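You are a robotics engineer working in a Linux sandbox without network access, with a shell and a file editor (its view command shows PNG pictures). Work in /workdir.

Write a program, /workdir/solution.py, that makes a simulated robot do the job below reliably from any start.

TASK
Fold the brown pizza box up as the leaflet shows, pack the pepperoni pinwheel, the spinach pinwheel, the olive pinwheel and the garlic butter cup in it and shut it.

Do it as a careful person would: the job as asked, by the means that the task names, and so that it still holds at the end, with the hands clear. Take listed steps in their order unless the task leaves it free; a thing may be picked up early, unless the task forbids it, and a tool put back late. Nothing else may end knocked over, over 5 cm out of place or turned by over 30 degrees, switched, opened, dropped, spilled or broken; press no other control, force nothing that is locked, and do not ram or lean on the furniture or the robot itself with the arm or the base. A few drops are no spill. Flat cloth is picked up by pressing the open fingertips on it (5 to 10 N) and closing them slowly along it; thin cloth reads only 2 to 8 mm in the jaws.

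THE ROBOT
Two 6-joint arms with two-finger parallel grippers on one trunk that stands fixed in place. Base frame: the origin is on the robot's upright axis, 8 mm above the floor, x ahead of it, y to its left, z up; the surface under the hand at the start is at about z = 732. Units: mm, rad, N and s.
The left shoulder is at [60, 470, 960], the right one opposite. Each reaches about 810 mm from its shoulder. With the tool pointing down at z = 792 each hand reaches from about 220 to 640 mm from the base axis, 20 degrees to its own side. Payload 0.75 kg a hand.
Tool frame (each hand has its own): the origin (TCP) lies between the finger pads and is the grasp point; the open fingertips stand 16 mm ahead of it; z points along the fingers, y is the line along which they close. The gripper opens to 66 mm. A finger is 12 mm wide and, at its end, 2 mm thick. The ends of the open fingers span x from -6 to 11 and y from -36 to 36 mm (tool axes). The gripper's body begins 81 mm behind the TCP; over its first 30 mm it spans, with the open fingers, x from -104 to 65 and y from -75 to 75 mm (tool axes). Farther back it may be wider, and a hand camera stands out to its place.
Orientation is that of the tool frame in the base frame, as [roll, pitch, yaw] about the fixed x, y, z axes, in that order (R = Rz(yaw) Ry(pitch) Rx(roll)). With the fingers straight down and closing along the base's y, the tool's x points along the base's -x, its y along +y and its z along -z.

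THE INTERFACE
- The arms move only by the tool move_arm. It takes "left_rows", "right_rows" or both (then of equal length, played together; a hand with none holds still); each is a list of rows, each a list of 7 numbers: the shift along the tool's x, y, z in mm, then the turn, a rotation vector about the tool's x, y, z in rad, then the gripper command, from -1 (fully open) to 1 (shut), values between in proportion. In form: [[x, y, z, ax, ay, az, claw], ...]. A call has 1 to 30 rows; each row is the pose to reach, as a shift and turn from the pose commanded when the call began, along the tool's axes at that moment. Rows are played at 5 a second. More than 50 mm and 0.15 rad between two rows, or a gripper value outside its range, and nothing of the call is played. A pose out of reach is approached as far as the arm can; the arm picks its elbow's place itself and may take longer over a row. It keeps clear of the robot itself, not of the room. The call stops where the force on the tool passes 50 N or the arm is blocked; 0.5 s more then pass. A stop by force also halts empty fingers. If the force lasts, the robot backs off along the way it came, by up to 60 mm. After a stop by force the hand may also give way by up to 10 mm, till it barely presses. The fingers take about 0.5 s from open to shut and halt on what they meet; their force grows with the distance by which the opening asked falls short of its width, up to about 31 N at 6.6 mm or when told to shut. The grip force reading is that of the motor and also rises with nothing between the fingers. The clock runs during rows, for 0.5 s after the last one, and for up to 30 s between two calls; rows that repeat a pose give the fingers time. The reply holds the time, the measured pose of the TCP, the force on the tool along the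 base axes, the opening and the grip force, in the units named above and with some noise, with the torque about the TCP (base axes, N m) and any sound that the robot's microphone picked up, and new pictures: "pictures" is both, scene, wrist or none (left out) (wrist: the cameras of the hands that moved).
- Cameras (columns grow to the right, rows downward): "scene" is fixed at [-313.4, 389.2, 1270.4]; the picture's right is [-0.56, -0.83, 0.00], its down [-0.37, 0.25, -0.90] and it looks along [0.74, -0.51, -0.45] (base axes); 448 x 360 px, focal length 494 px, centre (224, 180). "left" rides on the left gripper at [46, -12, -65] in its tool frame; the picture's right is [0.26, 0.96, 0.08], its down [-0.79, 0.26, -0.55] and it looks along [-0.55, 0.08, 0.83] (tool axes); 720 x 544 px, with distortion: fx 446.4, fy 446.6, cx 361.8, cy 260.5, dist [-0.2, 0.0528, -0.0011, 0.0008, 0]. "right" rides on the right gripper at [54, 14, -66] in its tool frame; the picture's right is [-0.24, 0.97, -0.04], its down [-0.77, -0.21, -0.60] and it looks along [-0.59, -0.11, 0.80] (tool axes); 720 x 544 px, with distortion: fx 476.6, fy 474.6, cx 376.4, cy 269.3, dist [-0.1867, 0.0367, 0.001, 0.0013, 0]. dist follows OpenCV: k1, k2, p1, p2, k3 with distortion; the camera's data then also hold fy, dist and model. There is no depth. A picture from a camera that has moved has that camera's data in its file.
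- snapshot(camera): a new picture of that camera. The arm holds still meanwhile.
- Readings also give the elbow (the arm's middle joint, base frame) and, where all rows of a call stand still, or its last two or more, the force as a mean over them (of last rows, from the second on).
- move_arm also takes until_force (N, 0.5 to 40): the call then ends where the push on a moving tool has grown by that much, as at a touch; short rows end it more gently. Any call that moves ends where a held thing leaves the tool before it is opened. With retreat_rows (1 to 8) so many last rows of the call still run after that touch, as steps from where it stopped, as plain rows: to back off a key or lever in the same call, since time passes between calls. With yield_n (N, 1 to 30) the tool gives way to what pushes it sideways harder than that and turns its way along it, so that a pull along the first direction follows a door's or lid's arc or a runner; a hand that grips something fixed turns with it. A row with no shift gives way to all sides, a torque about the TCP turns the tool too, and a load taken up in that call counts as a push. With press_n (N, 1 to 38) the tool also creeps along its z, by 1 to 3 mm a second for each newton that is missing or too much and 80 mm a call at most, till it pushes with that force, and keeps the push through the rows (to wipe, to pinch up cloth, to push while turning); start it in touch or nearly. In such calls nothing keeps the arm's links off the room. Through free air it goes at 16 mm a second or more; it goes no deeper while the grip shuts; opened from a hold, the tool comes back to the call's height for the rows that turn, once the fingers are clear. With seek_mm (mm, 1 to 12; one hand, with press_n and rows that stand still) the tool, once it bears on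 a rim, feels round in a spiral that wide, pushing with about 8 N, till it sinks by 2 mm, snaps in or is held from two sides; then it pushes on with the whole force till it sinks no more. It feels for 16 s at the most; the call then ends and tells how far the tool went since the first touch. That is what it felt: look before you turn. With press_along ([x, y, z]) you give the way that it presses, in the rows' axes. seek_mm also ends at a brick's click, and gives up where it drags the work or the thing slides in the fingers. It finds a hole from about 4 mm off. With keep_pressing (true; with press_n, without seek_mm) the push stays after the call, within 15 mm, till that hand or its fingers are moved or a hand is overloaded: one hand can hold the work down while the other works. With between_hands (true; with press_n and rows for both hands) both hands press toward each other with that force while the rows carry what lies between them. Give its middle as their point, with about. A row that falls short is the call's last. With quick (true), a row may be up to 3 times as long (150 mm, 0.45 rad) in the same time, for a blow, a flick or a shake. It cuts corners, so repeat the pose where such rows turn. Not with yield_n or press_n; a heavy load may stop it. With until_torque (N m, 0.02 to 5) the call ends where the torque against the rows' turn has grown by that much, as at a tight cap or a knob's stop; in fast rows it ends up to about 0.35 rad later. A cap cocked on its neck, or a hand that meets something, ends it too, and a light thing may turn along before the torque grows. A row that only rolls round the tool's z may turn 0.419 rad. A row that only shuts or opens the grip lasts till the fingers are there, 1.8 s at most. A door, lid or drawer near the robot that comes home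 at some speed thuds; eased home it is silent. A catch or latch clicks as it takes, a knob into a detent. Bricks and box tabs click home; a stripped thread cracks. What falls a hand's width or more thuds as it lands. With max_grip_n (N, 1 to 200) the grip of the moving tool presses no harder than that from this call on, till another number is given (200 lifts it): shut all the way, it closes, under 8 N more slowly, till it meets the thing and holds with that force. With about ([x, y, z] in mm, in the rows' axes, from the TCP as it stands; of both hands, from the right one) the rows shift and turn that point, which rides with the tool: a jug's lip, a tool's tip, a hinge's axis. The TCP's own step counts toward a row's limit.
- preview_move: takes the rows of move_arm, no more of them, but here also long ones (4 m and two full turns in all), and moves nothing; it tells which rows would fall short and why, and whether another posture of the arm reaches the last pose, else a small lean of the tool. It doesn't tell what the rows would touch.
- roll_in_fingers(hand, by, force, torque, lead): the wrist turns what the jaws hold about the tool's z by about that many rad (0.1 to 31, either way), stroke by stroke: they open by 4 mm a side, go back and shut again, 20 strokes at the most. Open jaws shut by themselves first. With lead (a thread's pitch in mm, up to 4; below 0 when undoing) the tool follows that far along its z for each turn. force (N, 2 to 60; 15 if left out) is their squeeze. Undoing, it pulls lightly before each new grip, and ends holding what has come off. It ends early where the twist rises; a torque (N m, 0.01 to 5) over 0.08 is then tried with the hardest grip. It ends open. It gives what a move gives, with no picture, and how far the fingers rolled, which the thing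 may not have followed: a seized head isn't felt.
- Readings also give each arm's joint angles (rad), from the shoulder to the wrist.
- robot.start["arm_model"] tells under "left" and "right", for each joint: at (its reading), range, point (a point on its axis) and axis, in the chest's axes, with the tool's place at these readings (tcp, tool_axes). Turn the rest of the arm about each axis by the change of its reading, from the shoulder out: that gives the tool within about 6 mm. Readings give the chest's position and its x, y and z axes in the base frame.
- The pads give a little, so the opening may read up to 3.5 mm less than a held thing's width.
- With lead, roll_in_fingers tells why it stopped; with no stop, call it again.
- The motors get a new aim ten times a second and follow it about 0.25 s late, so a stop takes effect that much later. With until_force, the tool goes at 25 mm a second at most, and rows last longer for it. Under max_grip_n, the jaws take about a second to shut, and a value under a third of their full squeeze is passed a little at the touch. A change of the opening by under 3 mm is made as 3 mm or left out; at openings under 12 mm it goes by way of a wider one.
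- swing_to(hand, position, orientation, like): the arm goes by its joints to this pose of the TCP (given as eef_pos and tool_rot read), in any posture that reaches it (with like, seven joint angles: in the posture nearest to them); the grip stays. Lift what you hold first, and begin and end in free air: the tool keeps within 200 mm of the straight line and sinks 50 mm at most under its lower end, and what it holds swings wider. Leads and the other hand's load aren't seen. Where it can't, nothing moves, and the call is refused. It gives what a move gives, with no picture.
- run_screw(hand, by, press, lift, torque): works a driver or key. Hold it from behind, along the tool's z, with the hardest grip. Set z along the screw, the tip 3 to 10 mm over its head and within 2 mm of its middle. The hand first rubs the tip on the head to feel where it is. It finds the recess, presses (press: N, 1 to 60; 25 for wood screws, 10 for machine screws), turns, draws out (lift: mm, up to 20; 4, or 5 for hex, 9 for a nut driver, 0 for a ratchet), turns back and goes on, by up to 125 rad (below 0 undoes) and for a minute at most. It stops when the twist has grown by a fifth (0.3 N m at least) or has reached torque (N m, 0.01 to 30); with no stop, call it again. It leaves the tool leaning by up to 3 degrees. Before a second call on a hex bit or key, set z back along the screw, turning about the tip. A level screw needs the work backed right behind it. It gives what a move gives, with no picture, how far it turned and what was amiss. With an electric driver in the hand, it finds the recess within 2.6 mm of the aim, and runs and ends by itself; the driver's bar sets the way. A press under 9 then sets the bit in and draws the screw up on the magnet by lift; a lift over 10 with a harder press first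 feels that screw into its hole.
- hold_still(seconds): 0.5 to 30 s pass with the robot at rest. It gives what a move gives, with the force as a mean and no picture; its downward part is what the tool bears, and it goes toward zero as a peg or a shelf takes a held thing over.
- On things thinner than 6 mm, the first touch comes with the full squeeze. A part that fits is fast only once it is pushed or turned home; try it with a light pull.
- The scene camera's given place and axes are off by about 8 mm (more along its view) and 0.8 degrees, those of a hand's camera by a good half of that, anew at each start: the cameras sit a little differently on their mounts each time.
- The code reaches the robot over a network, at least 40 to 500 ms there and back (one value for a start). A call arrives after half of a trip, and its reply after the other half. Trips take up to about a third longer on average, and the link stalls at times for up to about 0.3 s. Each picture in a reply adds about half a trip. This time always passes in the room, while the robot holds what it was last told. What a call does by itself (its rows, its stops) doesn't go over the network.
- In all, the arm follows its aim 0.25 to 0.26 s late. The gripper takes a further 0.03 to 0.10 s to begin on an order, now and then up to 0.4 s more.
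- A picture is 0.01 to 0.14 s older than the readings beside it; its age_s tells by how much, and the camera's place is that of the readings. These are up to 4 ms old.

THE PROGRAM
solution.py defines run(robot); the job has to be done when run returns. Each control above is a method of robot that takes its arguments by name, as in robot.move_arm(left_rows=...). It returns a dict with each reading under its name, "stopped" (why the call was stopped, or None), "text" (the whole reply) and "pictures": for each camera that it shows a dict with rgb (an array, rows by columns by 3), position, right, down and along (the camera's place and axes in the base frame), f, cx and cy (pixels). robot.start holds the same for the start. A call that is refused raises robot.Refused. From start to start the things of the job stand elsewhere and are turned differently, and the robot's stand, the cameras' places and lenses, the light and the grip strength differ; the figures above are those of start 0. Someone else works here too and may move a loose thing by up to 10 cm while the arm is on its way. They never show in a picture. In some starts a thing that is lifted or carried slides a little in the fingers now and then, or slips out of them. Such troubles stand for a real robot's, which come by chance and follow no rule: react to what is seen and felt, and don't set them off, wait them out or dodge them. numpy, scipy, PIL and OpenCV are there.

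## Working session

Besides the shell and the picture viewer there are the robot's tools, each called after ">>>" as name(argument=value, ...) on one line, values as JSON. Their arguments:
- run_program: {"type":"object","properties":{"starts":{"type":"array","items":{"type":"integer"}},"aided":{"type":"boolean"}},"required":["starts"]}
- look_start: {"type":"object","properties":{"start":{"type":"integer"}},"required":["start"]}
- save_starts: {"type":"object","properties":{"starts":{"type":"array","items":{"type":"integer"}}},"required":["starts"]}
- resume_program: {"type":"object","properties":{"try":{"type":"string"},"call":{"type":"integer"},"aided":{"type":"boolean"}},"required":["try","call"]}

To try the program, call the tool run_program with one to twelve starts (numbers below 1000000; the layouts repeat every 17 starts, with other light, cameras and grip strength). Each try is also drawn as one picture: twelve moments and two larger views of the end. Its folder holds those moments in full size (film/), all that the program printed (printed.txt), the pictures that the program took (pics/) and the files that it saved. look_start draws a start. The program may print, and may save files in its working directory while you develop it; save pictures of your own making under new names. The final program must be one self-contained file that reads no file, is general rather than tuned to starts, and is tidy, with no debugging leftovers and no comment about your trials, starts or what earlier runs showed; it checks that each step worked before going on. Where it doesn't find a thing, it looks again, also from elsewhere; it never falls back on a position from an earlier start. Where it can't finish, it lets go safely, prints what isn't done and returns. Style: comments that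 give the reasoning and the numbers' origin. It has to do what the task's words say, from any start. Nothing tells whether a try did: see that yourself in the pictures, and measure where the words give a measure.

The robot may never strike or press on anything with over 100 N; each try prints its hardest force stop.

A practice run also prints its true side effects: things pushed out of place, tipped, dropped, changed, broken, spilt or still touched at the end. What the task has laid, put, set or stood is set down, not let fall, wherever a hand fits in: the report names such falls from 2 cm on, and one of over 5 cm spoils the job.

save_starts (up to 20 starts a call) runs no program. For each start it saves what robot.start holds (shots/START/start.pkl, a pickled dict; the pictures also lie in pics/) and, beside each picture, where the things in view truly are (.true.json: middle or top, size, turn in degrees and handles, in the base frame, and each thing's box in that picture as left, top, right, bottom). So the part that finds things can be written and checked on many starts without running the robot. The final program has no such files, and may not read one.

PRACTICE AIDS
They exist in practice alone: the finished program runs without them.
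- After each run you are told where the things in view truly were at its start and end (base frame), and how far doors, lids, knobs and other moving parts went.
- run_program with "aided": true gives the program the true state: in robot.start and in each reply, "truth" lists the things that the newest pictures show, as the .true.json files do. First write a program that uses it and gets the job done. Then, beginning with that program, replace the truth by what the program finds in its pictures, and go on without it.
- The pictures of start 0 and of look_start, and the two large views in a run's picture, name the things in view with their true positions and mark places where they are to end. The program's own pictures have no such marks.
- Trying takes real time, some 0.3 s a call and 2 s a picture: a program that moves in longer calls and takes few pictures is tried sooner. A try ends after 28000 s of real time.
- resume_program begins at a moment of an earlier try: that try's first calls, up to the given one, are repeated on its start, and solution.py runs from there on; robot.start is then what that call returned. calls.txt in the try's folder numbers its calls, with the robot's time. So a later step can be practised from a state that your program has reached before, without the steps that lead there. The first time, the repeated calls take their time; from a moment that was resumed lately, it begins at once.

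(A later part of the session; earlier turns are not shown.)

>>> run_program(starts=[120,121,122,126,131,132], aided=true)

```text
start 120: the program ran to its end; ended at 1661 s after 707 calls; force stops 0; side effects: none; picture: runs/058_start120/film.png
truly, at the start (base frame, mm): brown pizza box middle [345.0, -270.0, 751.0], turned 179.0 degrees; pepperoni pinwheel middle [613.0, -96.0, 760.0], turned 67.0 degrees; brown pizza box inside top [345.0, -272.0, 753.0], turned 179.0 degrees; spinach pinwheel middle [459.0, 129.0, 760.0], turned -42.0 degrees; olive pinwheel middle [411.0, -7.0, 760.0], turned -5.0 degrees; garlic butter cup middle [283.0, -8.0, 760.0], turned 86.0 degrees; brown pizza box left back ear middle [459.0, -394.0, 751.0], turned to 0.0 degrees (shut 90.0, open 0.0); brown pizza box back wall middle [342.0, -392.0, 751.0], turned to -0.0 degrees (shut 90.0, open 0.0); brown pizza box left side middle [462.0, -272.0, 751.0], turned to 0.0 degrees (shut 90.0, open 0.0); brown pizza box left lid wing middle [447.0, -515.0, 751.0], turned to 0.0 degrees (shut 90.0, open 0.0); brown pizza box lid middle [340.0, -509.0, 751.0], turned to 0.0 degrees (shut 90.0, open 0.0); brown pizza box inner wall middle [348.0, -91.0, 751.0], turned to 0.0 degrees (shut 90.0, open 0.0); brown pizza box wall top middle [348.0, -119.0, 751.0], turned to -0.0 degrees (shut 90.0, open 0.0); brown pizza box right back ear middle [225.0, -390.0, 751.0], turned to 0.0 degrees (shut 90.0, open 0.0); brown pizza box front wall middle [347.0, -148.0, 751.0], turned to -0.0 degrees (shut 90.0, open 0.0); brown pizza box right lid wing middle [233.0, -511.0, 751.0], turned to 0.0 degrees (shut 90.0, open 0.0)
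truly, at the end (base frame, mm): brown pizza box middle [398.0, 76.0, 751.0], turned -180.0 degrees; pepperoni pinwheel middle [364.0, 103.0, 763.0], turned 91.0 degrees; brown pizza box wall top middle [397.0, 169.0, 803.0], turned to 89.8 degrees (shut 90.0, open 0.0); brown pizza box front wall middle [397.0, 173.0, 777.0], turned to 89.4 degrees (shut 90.0, open 0.0); brown pizza box lid flap middle [397.0, 161.0, 785.0], turned to 88.0 degrees (shut 90.0, open 0.0); brown pizza box lid middle [398.0, 69.0, 804.0], turned to 91.5 degrees (shut 90.0, open 0.0); brown pizza box right lid wing middle [310.0, 72.0, 784.0], turned to 87.9 degrees (shut 90.0, open 0.0); brown pizza box right side middle [306.0, 75.0, 777.0], turned to 89.5 degrees (shut 90.0, open 0.0); brown pizza box left lid wing middle [485.0, 73.0, 784.0], turned to 88.6 degrees (shut 90.0, open 0.0); brown pizza box left side middle [490.0, 76.0, 777.0], turned to 89.4 degrees (shut 90.0, open 0.0); brown pizza box back wall middle [398.0, -22.0, 777.0], turned to 87.4 degrees (shut 90.0, open 0.0); pizza box leaflet middle [711.0, -353.0, 883.0], turned -92.0 degrees
truly, parts that move: brown pizza box left back ear turns from 90 (shut) to 0 (open) degrees: 0 at the start, -14.6 to 150.3 on the way, 89.4 at the end; brown pizza box back wall turns from 90 (shut) to 0 (open) degrees: -0 at the start, -0 to 90.5 on the way, 87.4 at the end; brown pizza box left side turns from 90 (shut) to 0 (open) degrees: 0 at the start, 0 to 141.6 on the way, 89.4 at the end; brown pizza box left lid wing turns from 90 (shut) to 0 (open) degrees: 0 at the start, 0 to 149 on the way, 88.6 at the end; brown pizza box lid turns from 90 (shut) to 0 (open) degrees: 0 at the start, -3.1 to 91.5 on the way, 91.5 at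 the end; brown pizza box inner wall turns from 90 (shut) to 0 (open) degrees: 0 at the start, 0 to 111.7 on the way, 89.4 at the end; brown pizza box wall top turns from 90 (shut) to 0 (open) degrees: -0 at the start, -0.1 to 97.3 on the way, 89.8 at the end; brown pizza box right back ear turns from 90 (shut) to 0 (open) degrees: 0 at the start, -19.5 to 156.1 on the way, 89.4 at the end

start 121: the program ran to its end; ended at 1514 s after 661 calls; force stops 0; side effects: none; picture: runs/058_start121/film.png
truly, at the start (base frame, mm): brown pizza box middle [401.0, -199.0, 733.0], turned -171.0 degrees; pepperoni pinwheel middle [393.0, 88.0, 742.0], turned 67.0 degrees; brown pizza box inside top [401.0, -201.0, 735.0], turned -171.0 degrees; spinach pinwheel middle [531.0, 28.0, 742.0], turned -34.0 degrees; olive pinwheel middle [521.0, 147.0, 742.0], turned -123.0 degrees; brown pizza box front wall middle [382.0, -78.0, 733.0], turned to -0.0 degrees (shut 90.0, open 0.0); brown pizza box wall top middle [377.0, -50.0, 733.0], turned to -0.0 degrees (shut 90.0, open 0.0); brown pizza box right side middle [285.0, -217.0, 733.0], turned to 0.0 degrees (shut 90.0, open 0.0); brown pizza box inner wall middle [373.0, -22.0, 733.0], turned to 0.0 degrees (shut 90.0, open 0.0); brown pizza box left side middle [517.0, -180.0, 733.0], turned to 0.0 degrees (shut 90.0, open 0.0); brown pizza box left front ear middle [497.0, -59.0, 733.0], turned to -0.0 degrees (shut 90.0, open 0.0); brown pizza box back wall middle [420.0, -320.0, 733.0], turned to -0.0 degrees (shut 90.0, open 0.0); brown pizza box right back ear middle [305.0, -338.0, 733.0], turned to 0.0 degrees (shut 90.0, open 0.0); brown pizza box left back ear middle [536.0, -301.0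, 733.0], turned to 0.0 degrees (shut 90.0, open 0.0); brown pizza box lid middle [439.0, -435.0, 733.0], turned to 0.0 degrees (shut 90.0, open 0.0); brown pizza box right lid wing middle [334.0, -456.0, 733.0], turned to 0.0 degrees (shut 90.0, open 0.0)
truly, at the end (base frame, mm): brown pizza box middle [391.0, 67.0, 733.0], turned -179.0 degrees; brown pizza box wall top middle [390.0, 161.0, 785.0], turned to 86.8 degrees (shut 90.0, open 0.0); brown pizza box front wall middle [390.0, 164.0, 759.0], turned to 89.4 degrees (shut 90.0, open 0.0); brown pizza box lid flap middle [390.0, 153.0, 767.0], turned to 88.1 degrees (shut 90.0, open 0.0); brown pizza box inner wall middle [390.0, 157.0, 760.0], turned to 92.4 degrees (shut 90.0, open 0.0); brown pizza box lid middle [391.0, 60.0, 786.0], turned to 91.4 degrees (shut 90.0, open 0.0); brown pizza box right lid wing middle [304.0, 63.0, 766.0], turned to 87.9 degrees (shut 90.0, open 0.0); brown pizza box right side middle [300.0, 66.0, 759.0], turned to 89.5 degrees (shut 90.0, open 0.0); brown pizza box left lid wing middle [478.0, 65.0, 766.0], turned to 89.8 degrees (shut 90.0, open 0.0); brown pizza box left side middle [483.0, 69.0, 759.0], turned to 89.5 degrees (shut 90.0, open 0.0); brown pizza box back wall middle [393.0, -30.0, 759.0], turned to 87.4 degrees (shut 90.0, open 0.0); pizza box leaflet middle [749.0, -165.0, 864.0], turned -85.0 degrees
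truly, parts that move: brown pizza box front wall turns from 90 (shut) to 0 (open) degrees: -0 at the start, -0 to 93.5 on the way, 89.4 at the end; brown pizza box wall top turns from 90 (shut) to 0 (open) degrees: -0 at the start, -0.1 to 97.4 on the way, 86.8 at the end; brown pizza box right side turns from 90 (shut) to 0 (open) degrees: 0 at the start, 0 to 139.8 on the way, 89.5 at the end; brown pizza box inner wall turns from 90 (shut) to 0 (open) degrees: 0 at the start, 0 to 113.9 on the way, 92.4 at the end; brown pizza box left side turns from 90 (shut) to 0 (open) degrees: 0 at the start, 0 to 140.6 on the way, 89.5 at the end; brown pizza box left front ear turns from 90 (shut) to 0 (open) degrees: -0 at the start, -12.5 to 139.1 on the way, 89.6 at the end; brown pizza box back wall turns from 90 (shut) to 0 (open) degrees: -0 at the start, -0 to 90.5 on the way, 87.4 at the end; brown pizza box right back ear turns from 90 (shut) to 0 (open) degrees: 0 at the start, -10.8 to 155.8 on the way, 89.4 at the end

start 122: the program ran to its end; ended at 1788 s after 741 calls; force stops 0; side effects: none; picture: runs/058_start122/film.png
truly, at the start (base frame, mm): brown pizza box middle [360.0, -194.0, 741.0], turned 173.0 degrees; pepperoni pinwheel middle [554.0, -15.0, 750.0], turned 12.0 degrees; brown pizza box inside top [360.0, -196.0, 743.0], turned 173.0 degrees; spinach pinwheel middle [535.0, 83.0, 750.0], turned -54.0 degrees; olive pinwheel middle [447.0, 57.0, 750.0], turned -76.0 degrees; garlic butter cup middle [286.0, 87.0, 751.0], turned -168.0 degrees; brown pizza box left side middle [477.0, -209.0, 741.0], turned to 0.0 degrees (shut 90.0, open 0.0); brown pizza box back wall middle [345.0, -315.0, 741.0], turned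 to -0.0 degrees (shut 90.0, open 0.0); brown pizza box left back ear middle [461.0, -330.0, 741.0], turned to 0.0 degrees (shut 90.0, open 0.0); brown pizza box front wall middle [376.0, -73.0, 741.0], turned to -0.0 degrees (shut 90.0, open 0.0); brown pizza box left front ear middle [492.0, -87.0, 741.0], turned to -0.0 degrees (shut 90.0, open 0.0); brown pizza box right side middle [244.0, -179.0, 741.0], turned to 0.0 degrees (shut 90.0, open 0.0); pizza box leaflet middle [648.0, -302.0, 872.0], turned -87.0 degrees; brown pizza box wall top middle [379.0, -44.0, 741.0], turned to -0.0 degrees (shut 90.0, open 0.0); brown pizza box inner wall middle [383.0, -16.0, 741.0], turned to 0.0 degrees (shut 90.0, open 0.0); brown pizza box right front ear middle [260.0, -58.0, 741.0], turned to -0.0 degrees (shut 90.0, open 0.0)
truly, at the end (base frame, mm): brown pizza box wall top middle [397.0, 171.0, 793.0], turned to 83.7 degrees (shut 90.0, open 0.0); brown pizza box right front ear middle [335.0, 170.0, 767.0], turned to 89.6 degrees (shut 90.0, open 0.0); brown pizza box front wall middle [397.0, 174.0, 767.0], turned to 89.5 degrees (shut 90.0, open 0.0); brown pizza box inner wall middle [397.0, 167.0, 768.0], turned to 95.4 degrees (shut 90.0, open 0.0); brown pizza box lid middle [399.0, 73.0, 789.0], turned to 91.7 degrees (shut 90.0, open 0.0); pizza box leaflet middle [648.0, -302.0, 872.0], turned -87.0 degrees; brown pizza box right lid wing middle [313.0, 74.0, 769.0], turned to 90.2 degrees (shut 90.0, open 0.0); brown pizza box right side middle [308.0, 76.0, 767.0], turned to 89.5 degrees (shut 90.0, open 0.0); brown pizza box left lid wing middle [486.0, 77.0, 769.0], turned to 90.8 degrees (shut 90.0, open 0.0); brown pizza box left side middle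 [491.0, 79.0, 767.0], turned to 89.5 degrees (shut 90.0, open 0.0); brown pizza box back wall middle [401.0, -19.0, 767.0], turned to 90.4 degrees (shut 90.0, open 0.0)
truly, parts that move: brown pizza box left side turns from 90 (shut) to 0 (open) degrees: 0 at the start, 0 to 142 on the way, 89.5 at the end; brown pizza box back wall turns from 90 (shut) to 0 (open) degrees: -0 at the start, -0.1 to 90.6 on the way, 90.4 at the end; brown pizza box left back ear turns from 90 (shut) to 0 (open) degrees: 0 at the start, -16 to 154.1 on the way, 92.5 at the end; brown pizza box front wall turns from 90 (shut) to 0 (open) degrees: -0 at the start, -0 to 92 on the way, 89.5 at the end; brown pizza box left front ear turns from 90 (shut) to 0 (open) degrees: -0 at the start, -16 to 138.5 on the way, 89.6 at the end; brown pizza box right side turns from 90 (shut) to 0 (open) degrees: 0 at the start, 0 to 143.4 on the way, 89.5 at the end; brown pizza box wall top turns from 90 (shut) to 0 (open) degrees: -0 at the start, -0.1 to 83.9 on the way, 83.7 at the end; brown pizza box inner wall turns from 90 (shut) to 0 (open) degrees: 0 at the start, 0 to 109.9 on the way, 95.4 at the end

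start 126: the program ran to its end; ended at 1653 s after 719 calls; force stops 0; side effects: none; picture: runs/058_start126/film.png
truly, at the start (base frame, mm): brown pizza box middle [450.0, -235.0, 743.0], turned 176.0 degrees; pepperoni pinwheel middle [432.0, 153.0, 752.0], turned 10.0 degrees; brown pizza box inside top [450.0, -237.0, 745.0], turned 176.0 degrees; spinach pinwheel middle [550.0, 144.0, 752.0], turned 178.0 degrees; olive pinwheel middle [624.0, 138.0, 752.0], turned 91.0 degrees; garlic butter cup middle [331.0, 94.0, 752.0], turned -84.0 degrees; brown pizza box right front ear middle [342.0, -105.0, 743.0], turned to -0.0 degrees (shut 90.0, open 0.0); brown pizza box right side middle [333.0, -227.0, 743.0], turned to 0.0 degrees (shut 90.0, open 0.0); brown pizza box front wall middle [459.0, -113.0, 743.0], turned to -0.0 degrees (shut 90.0, open 0.0); brown pizza box wall top middle [461.0, -85.0, 743.0], turned to -0.0 degrees (shut 90.0, open 0.0); brown pizza box inner wall middle [463.0, -56.0, 743.0], turned to 0.0 degrees (shut 90.0, open 0.0); brown pizza box right back ear middle [325.0, -348.0, 743.0], turned to 0.0 degrees (shut 90.0, open 0.0); brown pizza box back wall middle [441.0, -357.0, 743.0], turned to -0.0 degrees (shut 90.0, open 0.0); brown pizza box left front ear middle [576.0, -122.0, 743.0], turned to -0.0 degrees (shut 90.0, open 0.0); brown pizza box left side middle [567.0, -244.0, 743.0], turned to 0.0 degrees (shut 90.0, open 0.0); brown pizza box right lid wing middle [326.0, -470.0, 743.0], turned to 0.0 degrees (shut 90.0, open 0.0)
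truly, at the end (base frame, mm): brown pizza box middle [394.0, 71.0, 743.0], turned -179.0 degrees; brown pizza box inside top [394.0, 69.0, 745.0], turned -179.0 degrees; brown pizza box wall top middle [393.0, 164.0, 795.0], turned to 87.9 degrees (shut 90.0, open 0.0); brown pizza box front wall middle [392.0, 168.0, 769.0], turned to 89.4 degrees (shut 90.0, open 0.0); brown pizza box inner wall middle [393.0, 161.0, 770.0], turned to 91.3 degrees (shut 90.0, open 0.0); brown pizza box lid flap middle [393.0, 157.0, 767.0], turned to 87.2 degrees (shut 90.0, open 0.0); brown pizza box lid middle [394.0, 65.0, 791.0], turned to 92.9 degrees (shut 90.0, open 0.0); brown pizza box right side middle [302.0, 69.0, 769.0], turned to 89.6 degrees (shut 90.0, open 0.0); brown pizza box right lid wing middle [306.0, 67.0, 771.0], turned to 88.0 degrees (shut 90.0, open 0.0); brown pizza box left lid wing middle [481.0, 69.0, 771.0], turned to 89.8 degrees (shut 90.0, open 0.0); brown pizza box left side middle [486.0, 72.0, 769.0], turned to 89.6 degrees (shut 90.0, open 0.0); brown pizza box back wall middle [395.0, -26.0, 769.0], turned to 89.2 degrees (shut 90.0, open 0.0); pizza box leaflet middle [762.0, -312.0, 875.0], turned -92.0 degrees
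truly, parts that move: brown pizza box right front ear turns from 90 (shut) to 0 (open) degrees: -0 at the start, -20.4 to 138.8 on the way, 89.6 at the end; brown pizza box right side turns from 90 (shut) to 0 (open) degrees: 0 at the start, 0 to 143.5 on the way, 89.6 at the end; brown pizza box front wall turns from 90 (shut) to 0 (open) degrees: -0 at the start, -0 to 91.6 on the way, 89.4 at the end; brown pizza box wall top turns from 90 (shut) to 0 (open) degrees: -0 at the start, -0.1 to 97.6 on the way, 87.9 at the end; brown pizza box inner wall turns from 90 (shut) to 0 (open) degrees: 0 at the start, 0 to 108.9 on the way, 91.3 at the end; brown pizza box right back ear turns from 90 (shut) to 0 (open) degrees: 0 at the start, -20.3 to 158 on the way, 91.5 at the end; brown pizza box back wall turns from 90 (shut) to 0 (open) degrees: -0 at the start, -0 to 90.5 on the way, 89.2 at the end; brown pizza box left front ear turns from 90 (shut) to 0 (open) degrees: -0 at the start, -20.8 to 136 on the way, 89.6 at the end

start 131: the program ran to its end; ended at 2014 s after 812 calls; force stops 1, the hardest at 50 N; side effects: none; picture: runs/058_start131/film.png
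truly, at the start (base frame, mm): brown pizza box middle [317.0, -238.0, 732.0], turned -179.0 degrees; pepperoni pinwheel middle [260.0, 156.0, 740.0], turned 62.0 degrees; brown pizza box inside top [317.0, -240.0, 733.0], turned -179.0 degrees; spinach pinwheel middle [506.0, -52.0, 740.0], turned 142.0 degrees; olive pinwheel middle [354.0, 138.0, 740.0], turned 163.0 degrees; garlic butter cup middle [500.0, 40.0, 740.0], turned 139.0 degrees; brown pizza box left back ear middle [437.0, -357.0, 732.0], turned to 0.0 degrees (shut 90.0, open 0.0); brown pizza box left side middle [435.0, -235.0, 732.0], turned to 0.0 degrees (shut 90.0, open 0.0); brown pizza box back wall middle [321.0, -361.0, 732.0], turned to -0.0 degrees (shut 90.0, open 0.0); brown pizza box left lid wing middle [431.0, -478.0, 732.0], turned to 0.0 degrees (shut 90.0, open 0.0); brown pizza box lid middle [324.0, -478.0, 732.0], turned to 0.0 degrees (shut 90.0, open 0.0); brown pizza box inner wall middle [313.0, -59.0, 732.0], turned to 0.0 degrees (shut 90.0, open 0.0); brown pizza box left front ear middle [431.0, -113.0, 732.0], turned to -0.0 degrees (shut 90.0, open 0.0); pizza box leaflet middle [693.0, -206.0, 863.0], turned -86.0 degrees; brown pizza box wall top middle [314.0, -87.0, 732.0], turned to -0.0 degrees (shut 90.0, open 0.0); brown pizza box front wall middle [314.0, -116.0, 732.0], turned to -0.0 degrees (shut 90.0, open 0.0)
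truly, at the end (base frame, mm): brown pizza box wall top middle [390.0, 172.0, 783.0], turned to 87.6 degrees (shut 90.0, open 0.0); brown pizza box right front ear middle [328.0, 170.0, 757.0], turned to 89.6 degrees (shut 90.0, open 0.0); brown pizza box front wall middle [390.0, 175.0, 757.0], turned to 89.4 degrees (shut 90.0, open 0.0); brown pizza box inner wall middle [391.0, 168.0, 758.0], turned to 91.6 degrees (shut 90.0, open 0.0); brown pizza box lid flap middle [391.0, 165.0, 755.0], turned to 87.8 degrees (shut 90.0, open 0.0); brown pizza box lid middle [393.0, 73.0, 779.0], turned to 92.3 degrees (shut 90.0, open 0.0); brown pizza box right side middle [301.0, 76.0, 757.0], turned to 89.5 degrees (shut 90.0, open 0.0); brown pizza box right lid wing middle [306.0, 74.0, 759.0], turned to 88.0 degrees (shut 90.0, open 0.0); brown pizza box left lid wing middle [481.0, 79.0, 759.0], turned to 88.0 degrees (shut 90.0, open 0.0); brown pizza box left side middle [485.0, 81.0, 757.0], turned to 89.5 degrees (shut 90.0, open 0.0); brown pizza box back wall middle [396.0, -18.0, 757.0], turned to 89.7 degrees (shut 90.0, open 0.0); pizza box leaflet middle [693.0, -206.0, 863.0], turned -86.0 degrees
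truly, parts that move: brown pizza box left back ear turns from 90 (shut) to 0 (open) degrees: 0 at the start, -13.8 to 148.4 on the way, 89.6 at the end; brown pizza box left side turns from 90 (shut) to 0 (open) degrees: 0 at the start, 0 to 141.3 on the way, 89.5 at the end; brown pizza box back wall turns from 90 (shut) to 0 (open) degrees: -0 at the start, -0.2 to 90.5 on the way, 89.7 at the end; brown pizza box left lid wing turns from 90 (shut) to 0 (open) degrees: 0 at the start, 0 to 145.6 on the way, 88 at the end; brown pizza box lid turns from 90 (shut) to 0 (open) degrees: 0 at the start, 0 to 92.3 on the way, 92.3 at the end; brown pizza box inner wall turns from 90 (shut) to 0 (open) degrees: 0 at the start, 0 to 112.6 on the way, 91.6 at the end; brown pizza box left front ear turns from 90 (shut) to 0 (open) degrees: -0 at the start, -13.9 to 136 on the way, 89.6 at the end; brown pizza box wall top turns from 90 (shut) to 0 (open) degrees: -0 at the start, -0.1 to 97.4 on the way, 87.6 at the end

start 132: the program ran to its end; ended at 1868 s after 785 calls; force stops 0; side effects: none; picture: runs/058_start132/film.png
truly, at the start (base frame, mm): brown pizza box middle [363.0, -160.0, 741.0], turned 168.0 degrees; pepperoni pinwheel middle [622.0, 97.0, 750.0], turned -43.0 degrees; brown pizza box inside top [363.0, -162.0, 743.0], turned 168.0 degrees; spinach pinwheel middle [399.0, 116.0, 750.0], turned -44.0 degrees; olive pinwheel middle [508.0, 143.0, 750.0], turned 52.0 degrees; garlic butter cup middle [587.0, 10.0, 750.0], turned 171.0 degrees; brown pizza box right side middle [248.0, -136.0, 741.0], turned to 0.0 degrees (shut 90.0, open 0.0); brown pizza box back wall middle [339.0, -280.0, 741.0], turned to -0.0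 degrees (shut 90.0, open 0.0); brown pizza box right back ear middle [224.0, -256.0, 741.0], turned to 0.0 degrees (shut 90.0, open 0.0); brown pizza box inner wall middle [399.0, 16.0, 741.0], turned to 0.0 degrees (shut 90.0, open 0.0); brown pizza box right front ear middle [273.0, -16.0, 741.0], turned to -0.0 degrees (shut 90.0, open 0.0); brown pizza box wall top middle [394.0, -12.0, 741.0], turned to -0.0 degrees (shut 90.0, open 0.0); brown pizza box front wall middle [388.0, -40.0, 741.0], turned to -0.0 degrees (shut 90.0, open 0.0); brown pizza box left side middle [478.0, -183.0, 741.0], turned to 0.0 degrees (shut 90.0, open 0.0); brown pizza box left back ear middle [453.0, -303.0, 741.0], turned to 0.0 degrees (shut 90.0, open 0.0); brown pizza box lid middle [315.0, -394.0, 741.0], turned to 0.0 degrees (shut 90.0, open 0.0)
truly, at the end (base frame, mm): brown pizza box middle [385.0, 74.0, 741.0], turned -179.0 degrees; brown pizza box wall top middle [383.0, 168.0, 792.0], turned to 87.7 degrees (shut 90.0, open 0.0); brown pizza box front wall middle [382.0, 171.0, 767.0], turned to 89.4 degrees (shut 90.0, open 0.0); brown pizza box inner wall middle [383.0, 164.0, 767.0], turned to 91.5 degrees (shut 90.0, open 0.0); brown pizza box lid flap middle [383.0, 160.0, 772.0], turned to 87.4 degrees (shut 90.0, open 0.0); brown pizza box lid middle [385.0, 67.0, 793.0], turned to 92.2 degrees (shut 90.0, open 0.0); brown pizza box right lid wing middle [297.0, 69.0, 773.0], turned to 87.9 degrees (shut 90.0, open 0.0); brown pizza box right side middle [293.0, 72.0, 767.0], turned to 89.6 degrees (shut 90.0, open 0.0); brown pizza box left lid wing middle [472.0, 73.0, 773.0], turned to 89.1 degrees (shut 90.0, open 0.0); brown pizza box left side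 middle [476.0, 77.0, 767.0], turned to 89.6 degrees (shut 90.0, open 0.0); brown pizza box back wall middle [387.0, -23.0, 767.0], turned to 87.5 degrees (shut 90.0, open 0.0); pizza box leaflet middle [706.0, -319.0, 872.0], turned -101.0 degrees
truly, parts that move: brown pizza box right side turns from 90 (shut) to 0 (open) degrees: 0 at the start, 0 to 142.5 on the way, 89.6 at the end; brown pizza box back wall turns from 90 (shut) to 0 (open) degrees: -0 at the start, -0 to 90.5 on the way, 87.5 at the end; brown pizza box right back ear turns from 90 (shut) to 0 (open) degrees: 0 at the start, -17.7 to 154.3 on the way, 89.4 at the end; brown pizza box inner wall turns from 90 (shut) to 0 (open) degrees: 0 at the start, 0 to 111.4 on the way, 91.5 at the end; brown pizza box right front ear turns from 90 (shut) to 0 (open) degrees: -0 at the start, -17.7 to 141.2 on the way, 89.6 at the end; brown pizza box wall top turns from 90 (shut) to 0 (open) degrees: -0 at the start, -0.1 to 98.2 on the way, 87.7 at the end; brown pizza box front wall turns from 90 (shut) to 0 (open) degrees: -0 at the start, -0 to 93.3 on the way, 89.4 at the end; brown pizza box left side turns from 90 (shut) to 0 (open) degrees: 0 at the start, 0 to 139.5 on the way, 89.6 at the end
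```

```bash
cd /workdir && ./sm 058
```

```text
== runs/058_start120 [707 1661s] END | 398 76 751 yaw 0  front=89 top=90 inner?89 back=87 lid=92 flap=88 fS=89 fFE?90 fBE?89 fW=89 nS=90 nFE?90 nBE=89 nW=88
STEP fside call 179
[184 410s] L FAIL hold:1017<raise_side:1172 | 378 96 752 yaw 0  
STEP nside call 221
[234 518s] L FAIL hold:1017<raise_side:1172 | 414 24 752 yaw -8  fS=84
[269 597s] L FAIL raise_panel:1166<raise_side:1173 | 415 24 751 yaw -8  fS=84 nS=85 nFE=-7 nBE=-7
STEP fears call 274
[287 634s] L FAIL hold:1017<fold_ears:1194 | 395 -13 752 yaw -1  fS=84 nS=85 nFE=-7 nBE=-7
[307 683s] L FAIL fold_ear:1186<fold_ears:1198 | 395 -12 751 yaw -1  fS=78 fFE=79 nS=85 nFE=-7 nBE=-7
== runs/058_start121 [661 1514s] END | 391 67 733 yaw 1  front=89 top=87 inner=92 back=87 lid=91 flap=88 fS=90 fFE?90 fBE?89 fW=90 nS=90 nFE?90 nBE=89 nW=88
STEP fears call 234
[247 512s] L FAIL hold:1017<fold_ears:1194 | 393 -16 733 yaw -1  fS=83 nS=83
STEP flap call 496
[520 1150s] L FAIL raise_panel:1166<fold_flap:1347 | 398 169 733 yaw -0  front=89 top=87 inner?92 flap=26 fS=89 fFE?90 fBE=91 fW=90 nS=89 nFE?90 nBE=92 nW=86
== runs/058_start122 [741 1788s] END | 399 77 741 yaw 1 tilt -1 front=90 top=84 inner=95 back=90 lid=92 flap?89 fS=90 fFE?90 fBE?92 fW=91 nS=90 nFE?90 nBE=92 nW=90
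STEP nside call 185
[207 475s] L FAIL hold:1017<raise_side:1172 | 412 28 741 yaw -7  fS=84 fFE=-3 fBE=-3
STEP fears call 243
[265 601s] L FAIL hold:1017<fold_ears:1194 | 400 -11 741 yaw -2  fS=84 fFE=-3 fBE?-3 nS=85 nFE=-7 nBE=-7
STEP bears call 298
[316 717s] L FAIL fold_ear:1186<fold_ears:1198 | 401 -10 741 yaw -2  fS=77 fFE=81 fBE=91 nS=79 nFE=80 nBE=-7
STEP flap call 515
[575 1360s] L FAIL raise_panel:1166<fold_flap:1347 | 395 177 741 yaw 3  front=90 top=84 inner?95 flap=23 fS=89 fFE?90 fBE=90 fW=91 nS=89 nFE?90 nBE=91 nW=90
== runs/058_start126 [719 1653s] END | 394 71 743 yaw 1 tilt -1 front=89 top=88 inner=91 back=89 lid=93 flap=87 fS=90 fFE?90 fBE?92 fW=90 nS=90 nFE?90 nBE=92 nW=88
STEP fside call 154
[159 350s] L FAIL hold:1017<raise_side:1172 | 381 101 744 yaw -0  
STEP nside call 196
[209 458s] L FAIL hold:1017<raise_side:1172 | 442 31 744 yaw -8  fS=85 fFE=-8 fBE=-8
STEP fears call 247
[260 564s] L FAIL hold:1017<fold_ears:1194 | 400 -8 744 yaw -1  fS=85 fFE=-8 fBE=-8 nS=85 nFE=-8 nBE=-8
[280 613s] L FAIL fold_ear:1186<fold_ears:1198 | 400 -8 743 yaw -1  fS=79 fFE=80 fBE=-8 nS=85 nFE=-8 nBE=-8
STEP front call 332
[336 715s] L FAIL hold:1017<raise_front:1205 | 401 -8 744 yaw -1  fS=78 fFE?80 fBE=87 nS=78 nFE=82 nBE=94
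STEP back call 392
[429 981s] L FAIL raise_back:1307<crease_back:1335 | 372 138 743 yaw 1  front=89 top=88 inner=91 back=33 lid?1 flap=1 fS=89 fFE?90 fBE=87 nS=89 nFE?90 nBE=93
== runs/058_start131 [812 2014s] END | 393 79 732 yaw 2 tilt -1 front=89 top=88 inner=92 back=90 lid=92 flap=88 fS=90 fFE?90 fBE?90 fW=88 nS=90 nFE?90 nBE=92 nW=88
STEP nside call 192
[205 464s] L FAIL hold:1017<raise_side:1172 | 410 27 732 yaw -7  fS=84
[221 521s] L FAIL raise_panel:1166<raise_side:1173 | 410 28 732 yaw -8  fS=84 nS=17
[226 538s] L FAIL prise_up:1082<raise_panel:1157 | 410 28 732 yaw -8  fS=84 nS=17
[236 571s] L FAIL prise_up:1082<raise_panel:1157 | 409 29 732 yaw -8  fS=84 nS=18
[246 605s] L FAIL prise_up:1082<raise_panel:1157 | 408 30 732 yaw -8  fS=84 nS=18
[256 638s] L FAIL prise_up:1082<raise_panel:1157 | 406 33 732 yaw -8  fS=84 nS=19
[266 672s] L FAIL prise_up:1082<raise_panel:1157 | 405 33 732 yaw -8  fS=84 nS=23
TROUBLE 273 the finger keeps slipping off the near side [('<lambda>', 1613), ('raise_side', 1173), ('raise_panel', 1157), ('prise_up', 1085)]
[290 745s] L FAIL hold:1017<raise_side:1172 | 404 34 732 yaw -9  fS=84 nS=26
STEP fears call 318
[331 826s] L FAIL hold:1017<fold_ears:1194 | 392 -8 732 yaw -0  fS=84 nS=86 nFE=-11 nBE=-11
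== runs/058_start132 [785 1868s] END | 385 74 741 yaw 1  front=89 top=88 inner=92 back=88 lid=92 flap=87 fS=90 fFE?90 fBE?89 fW=89 nS=90 nFE?90 nBE=89 nW=88
STEP fside call 149
[154 350s] L FAIL hold:1017<raise_side:1172 | 368 104 741 yaw 1  
STEP fears call 235
[248 543s] L FAIL hold:1017<fold_ears:1194 | 394 -13 741 yaw -0  fS=83 fFE=-1 fBE=-1 nS=85 nFE=-6 nBE=-6
[267 593s] L FAIL fold_ear:1186<fold_ears:1198 | 395 -11 741 yaw -1  fS=76 fFE=81 fBE=-1 nS=85 nFE=-6 nBE=-6
STEP flap call 512
TROUBLE 557 the finger keeps slipping off the flap [('fold_flap', 1347), ('raise_panel', 1157), ('prise_up', 1085)]
```

```bash
cd /workdir && ls && wc -l src/*.py
```

```text
dev
dev_v1
lg
mk
mock
pics
pr
runs
seg
sheet
shots
show
showf
sm
solution.py
src
src_v1
start0
tab.py
v
   93 src/10_geom.py
  263 src/20_arm.py
  146 src/30_cam.py
  114 src/40_box.py
  169 src/50_see.py
   69 src/60_food.py
  139 src/70_job.py
  409 src/75_fold.py
  186 src/80_pack.py
   60 src/90_run.py
 1648 total
```

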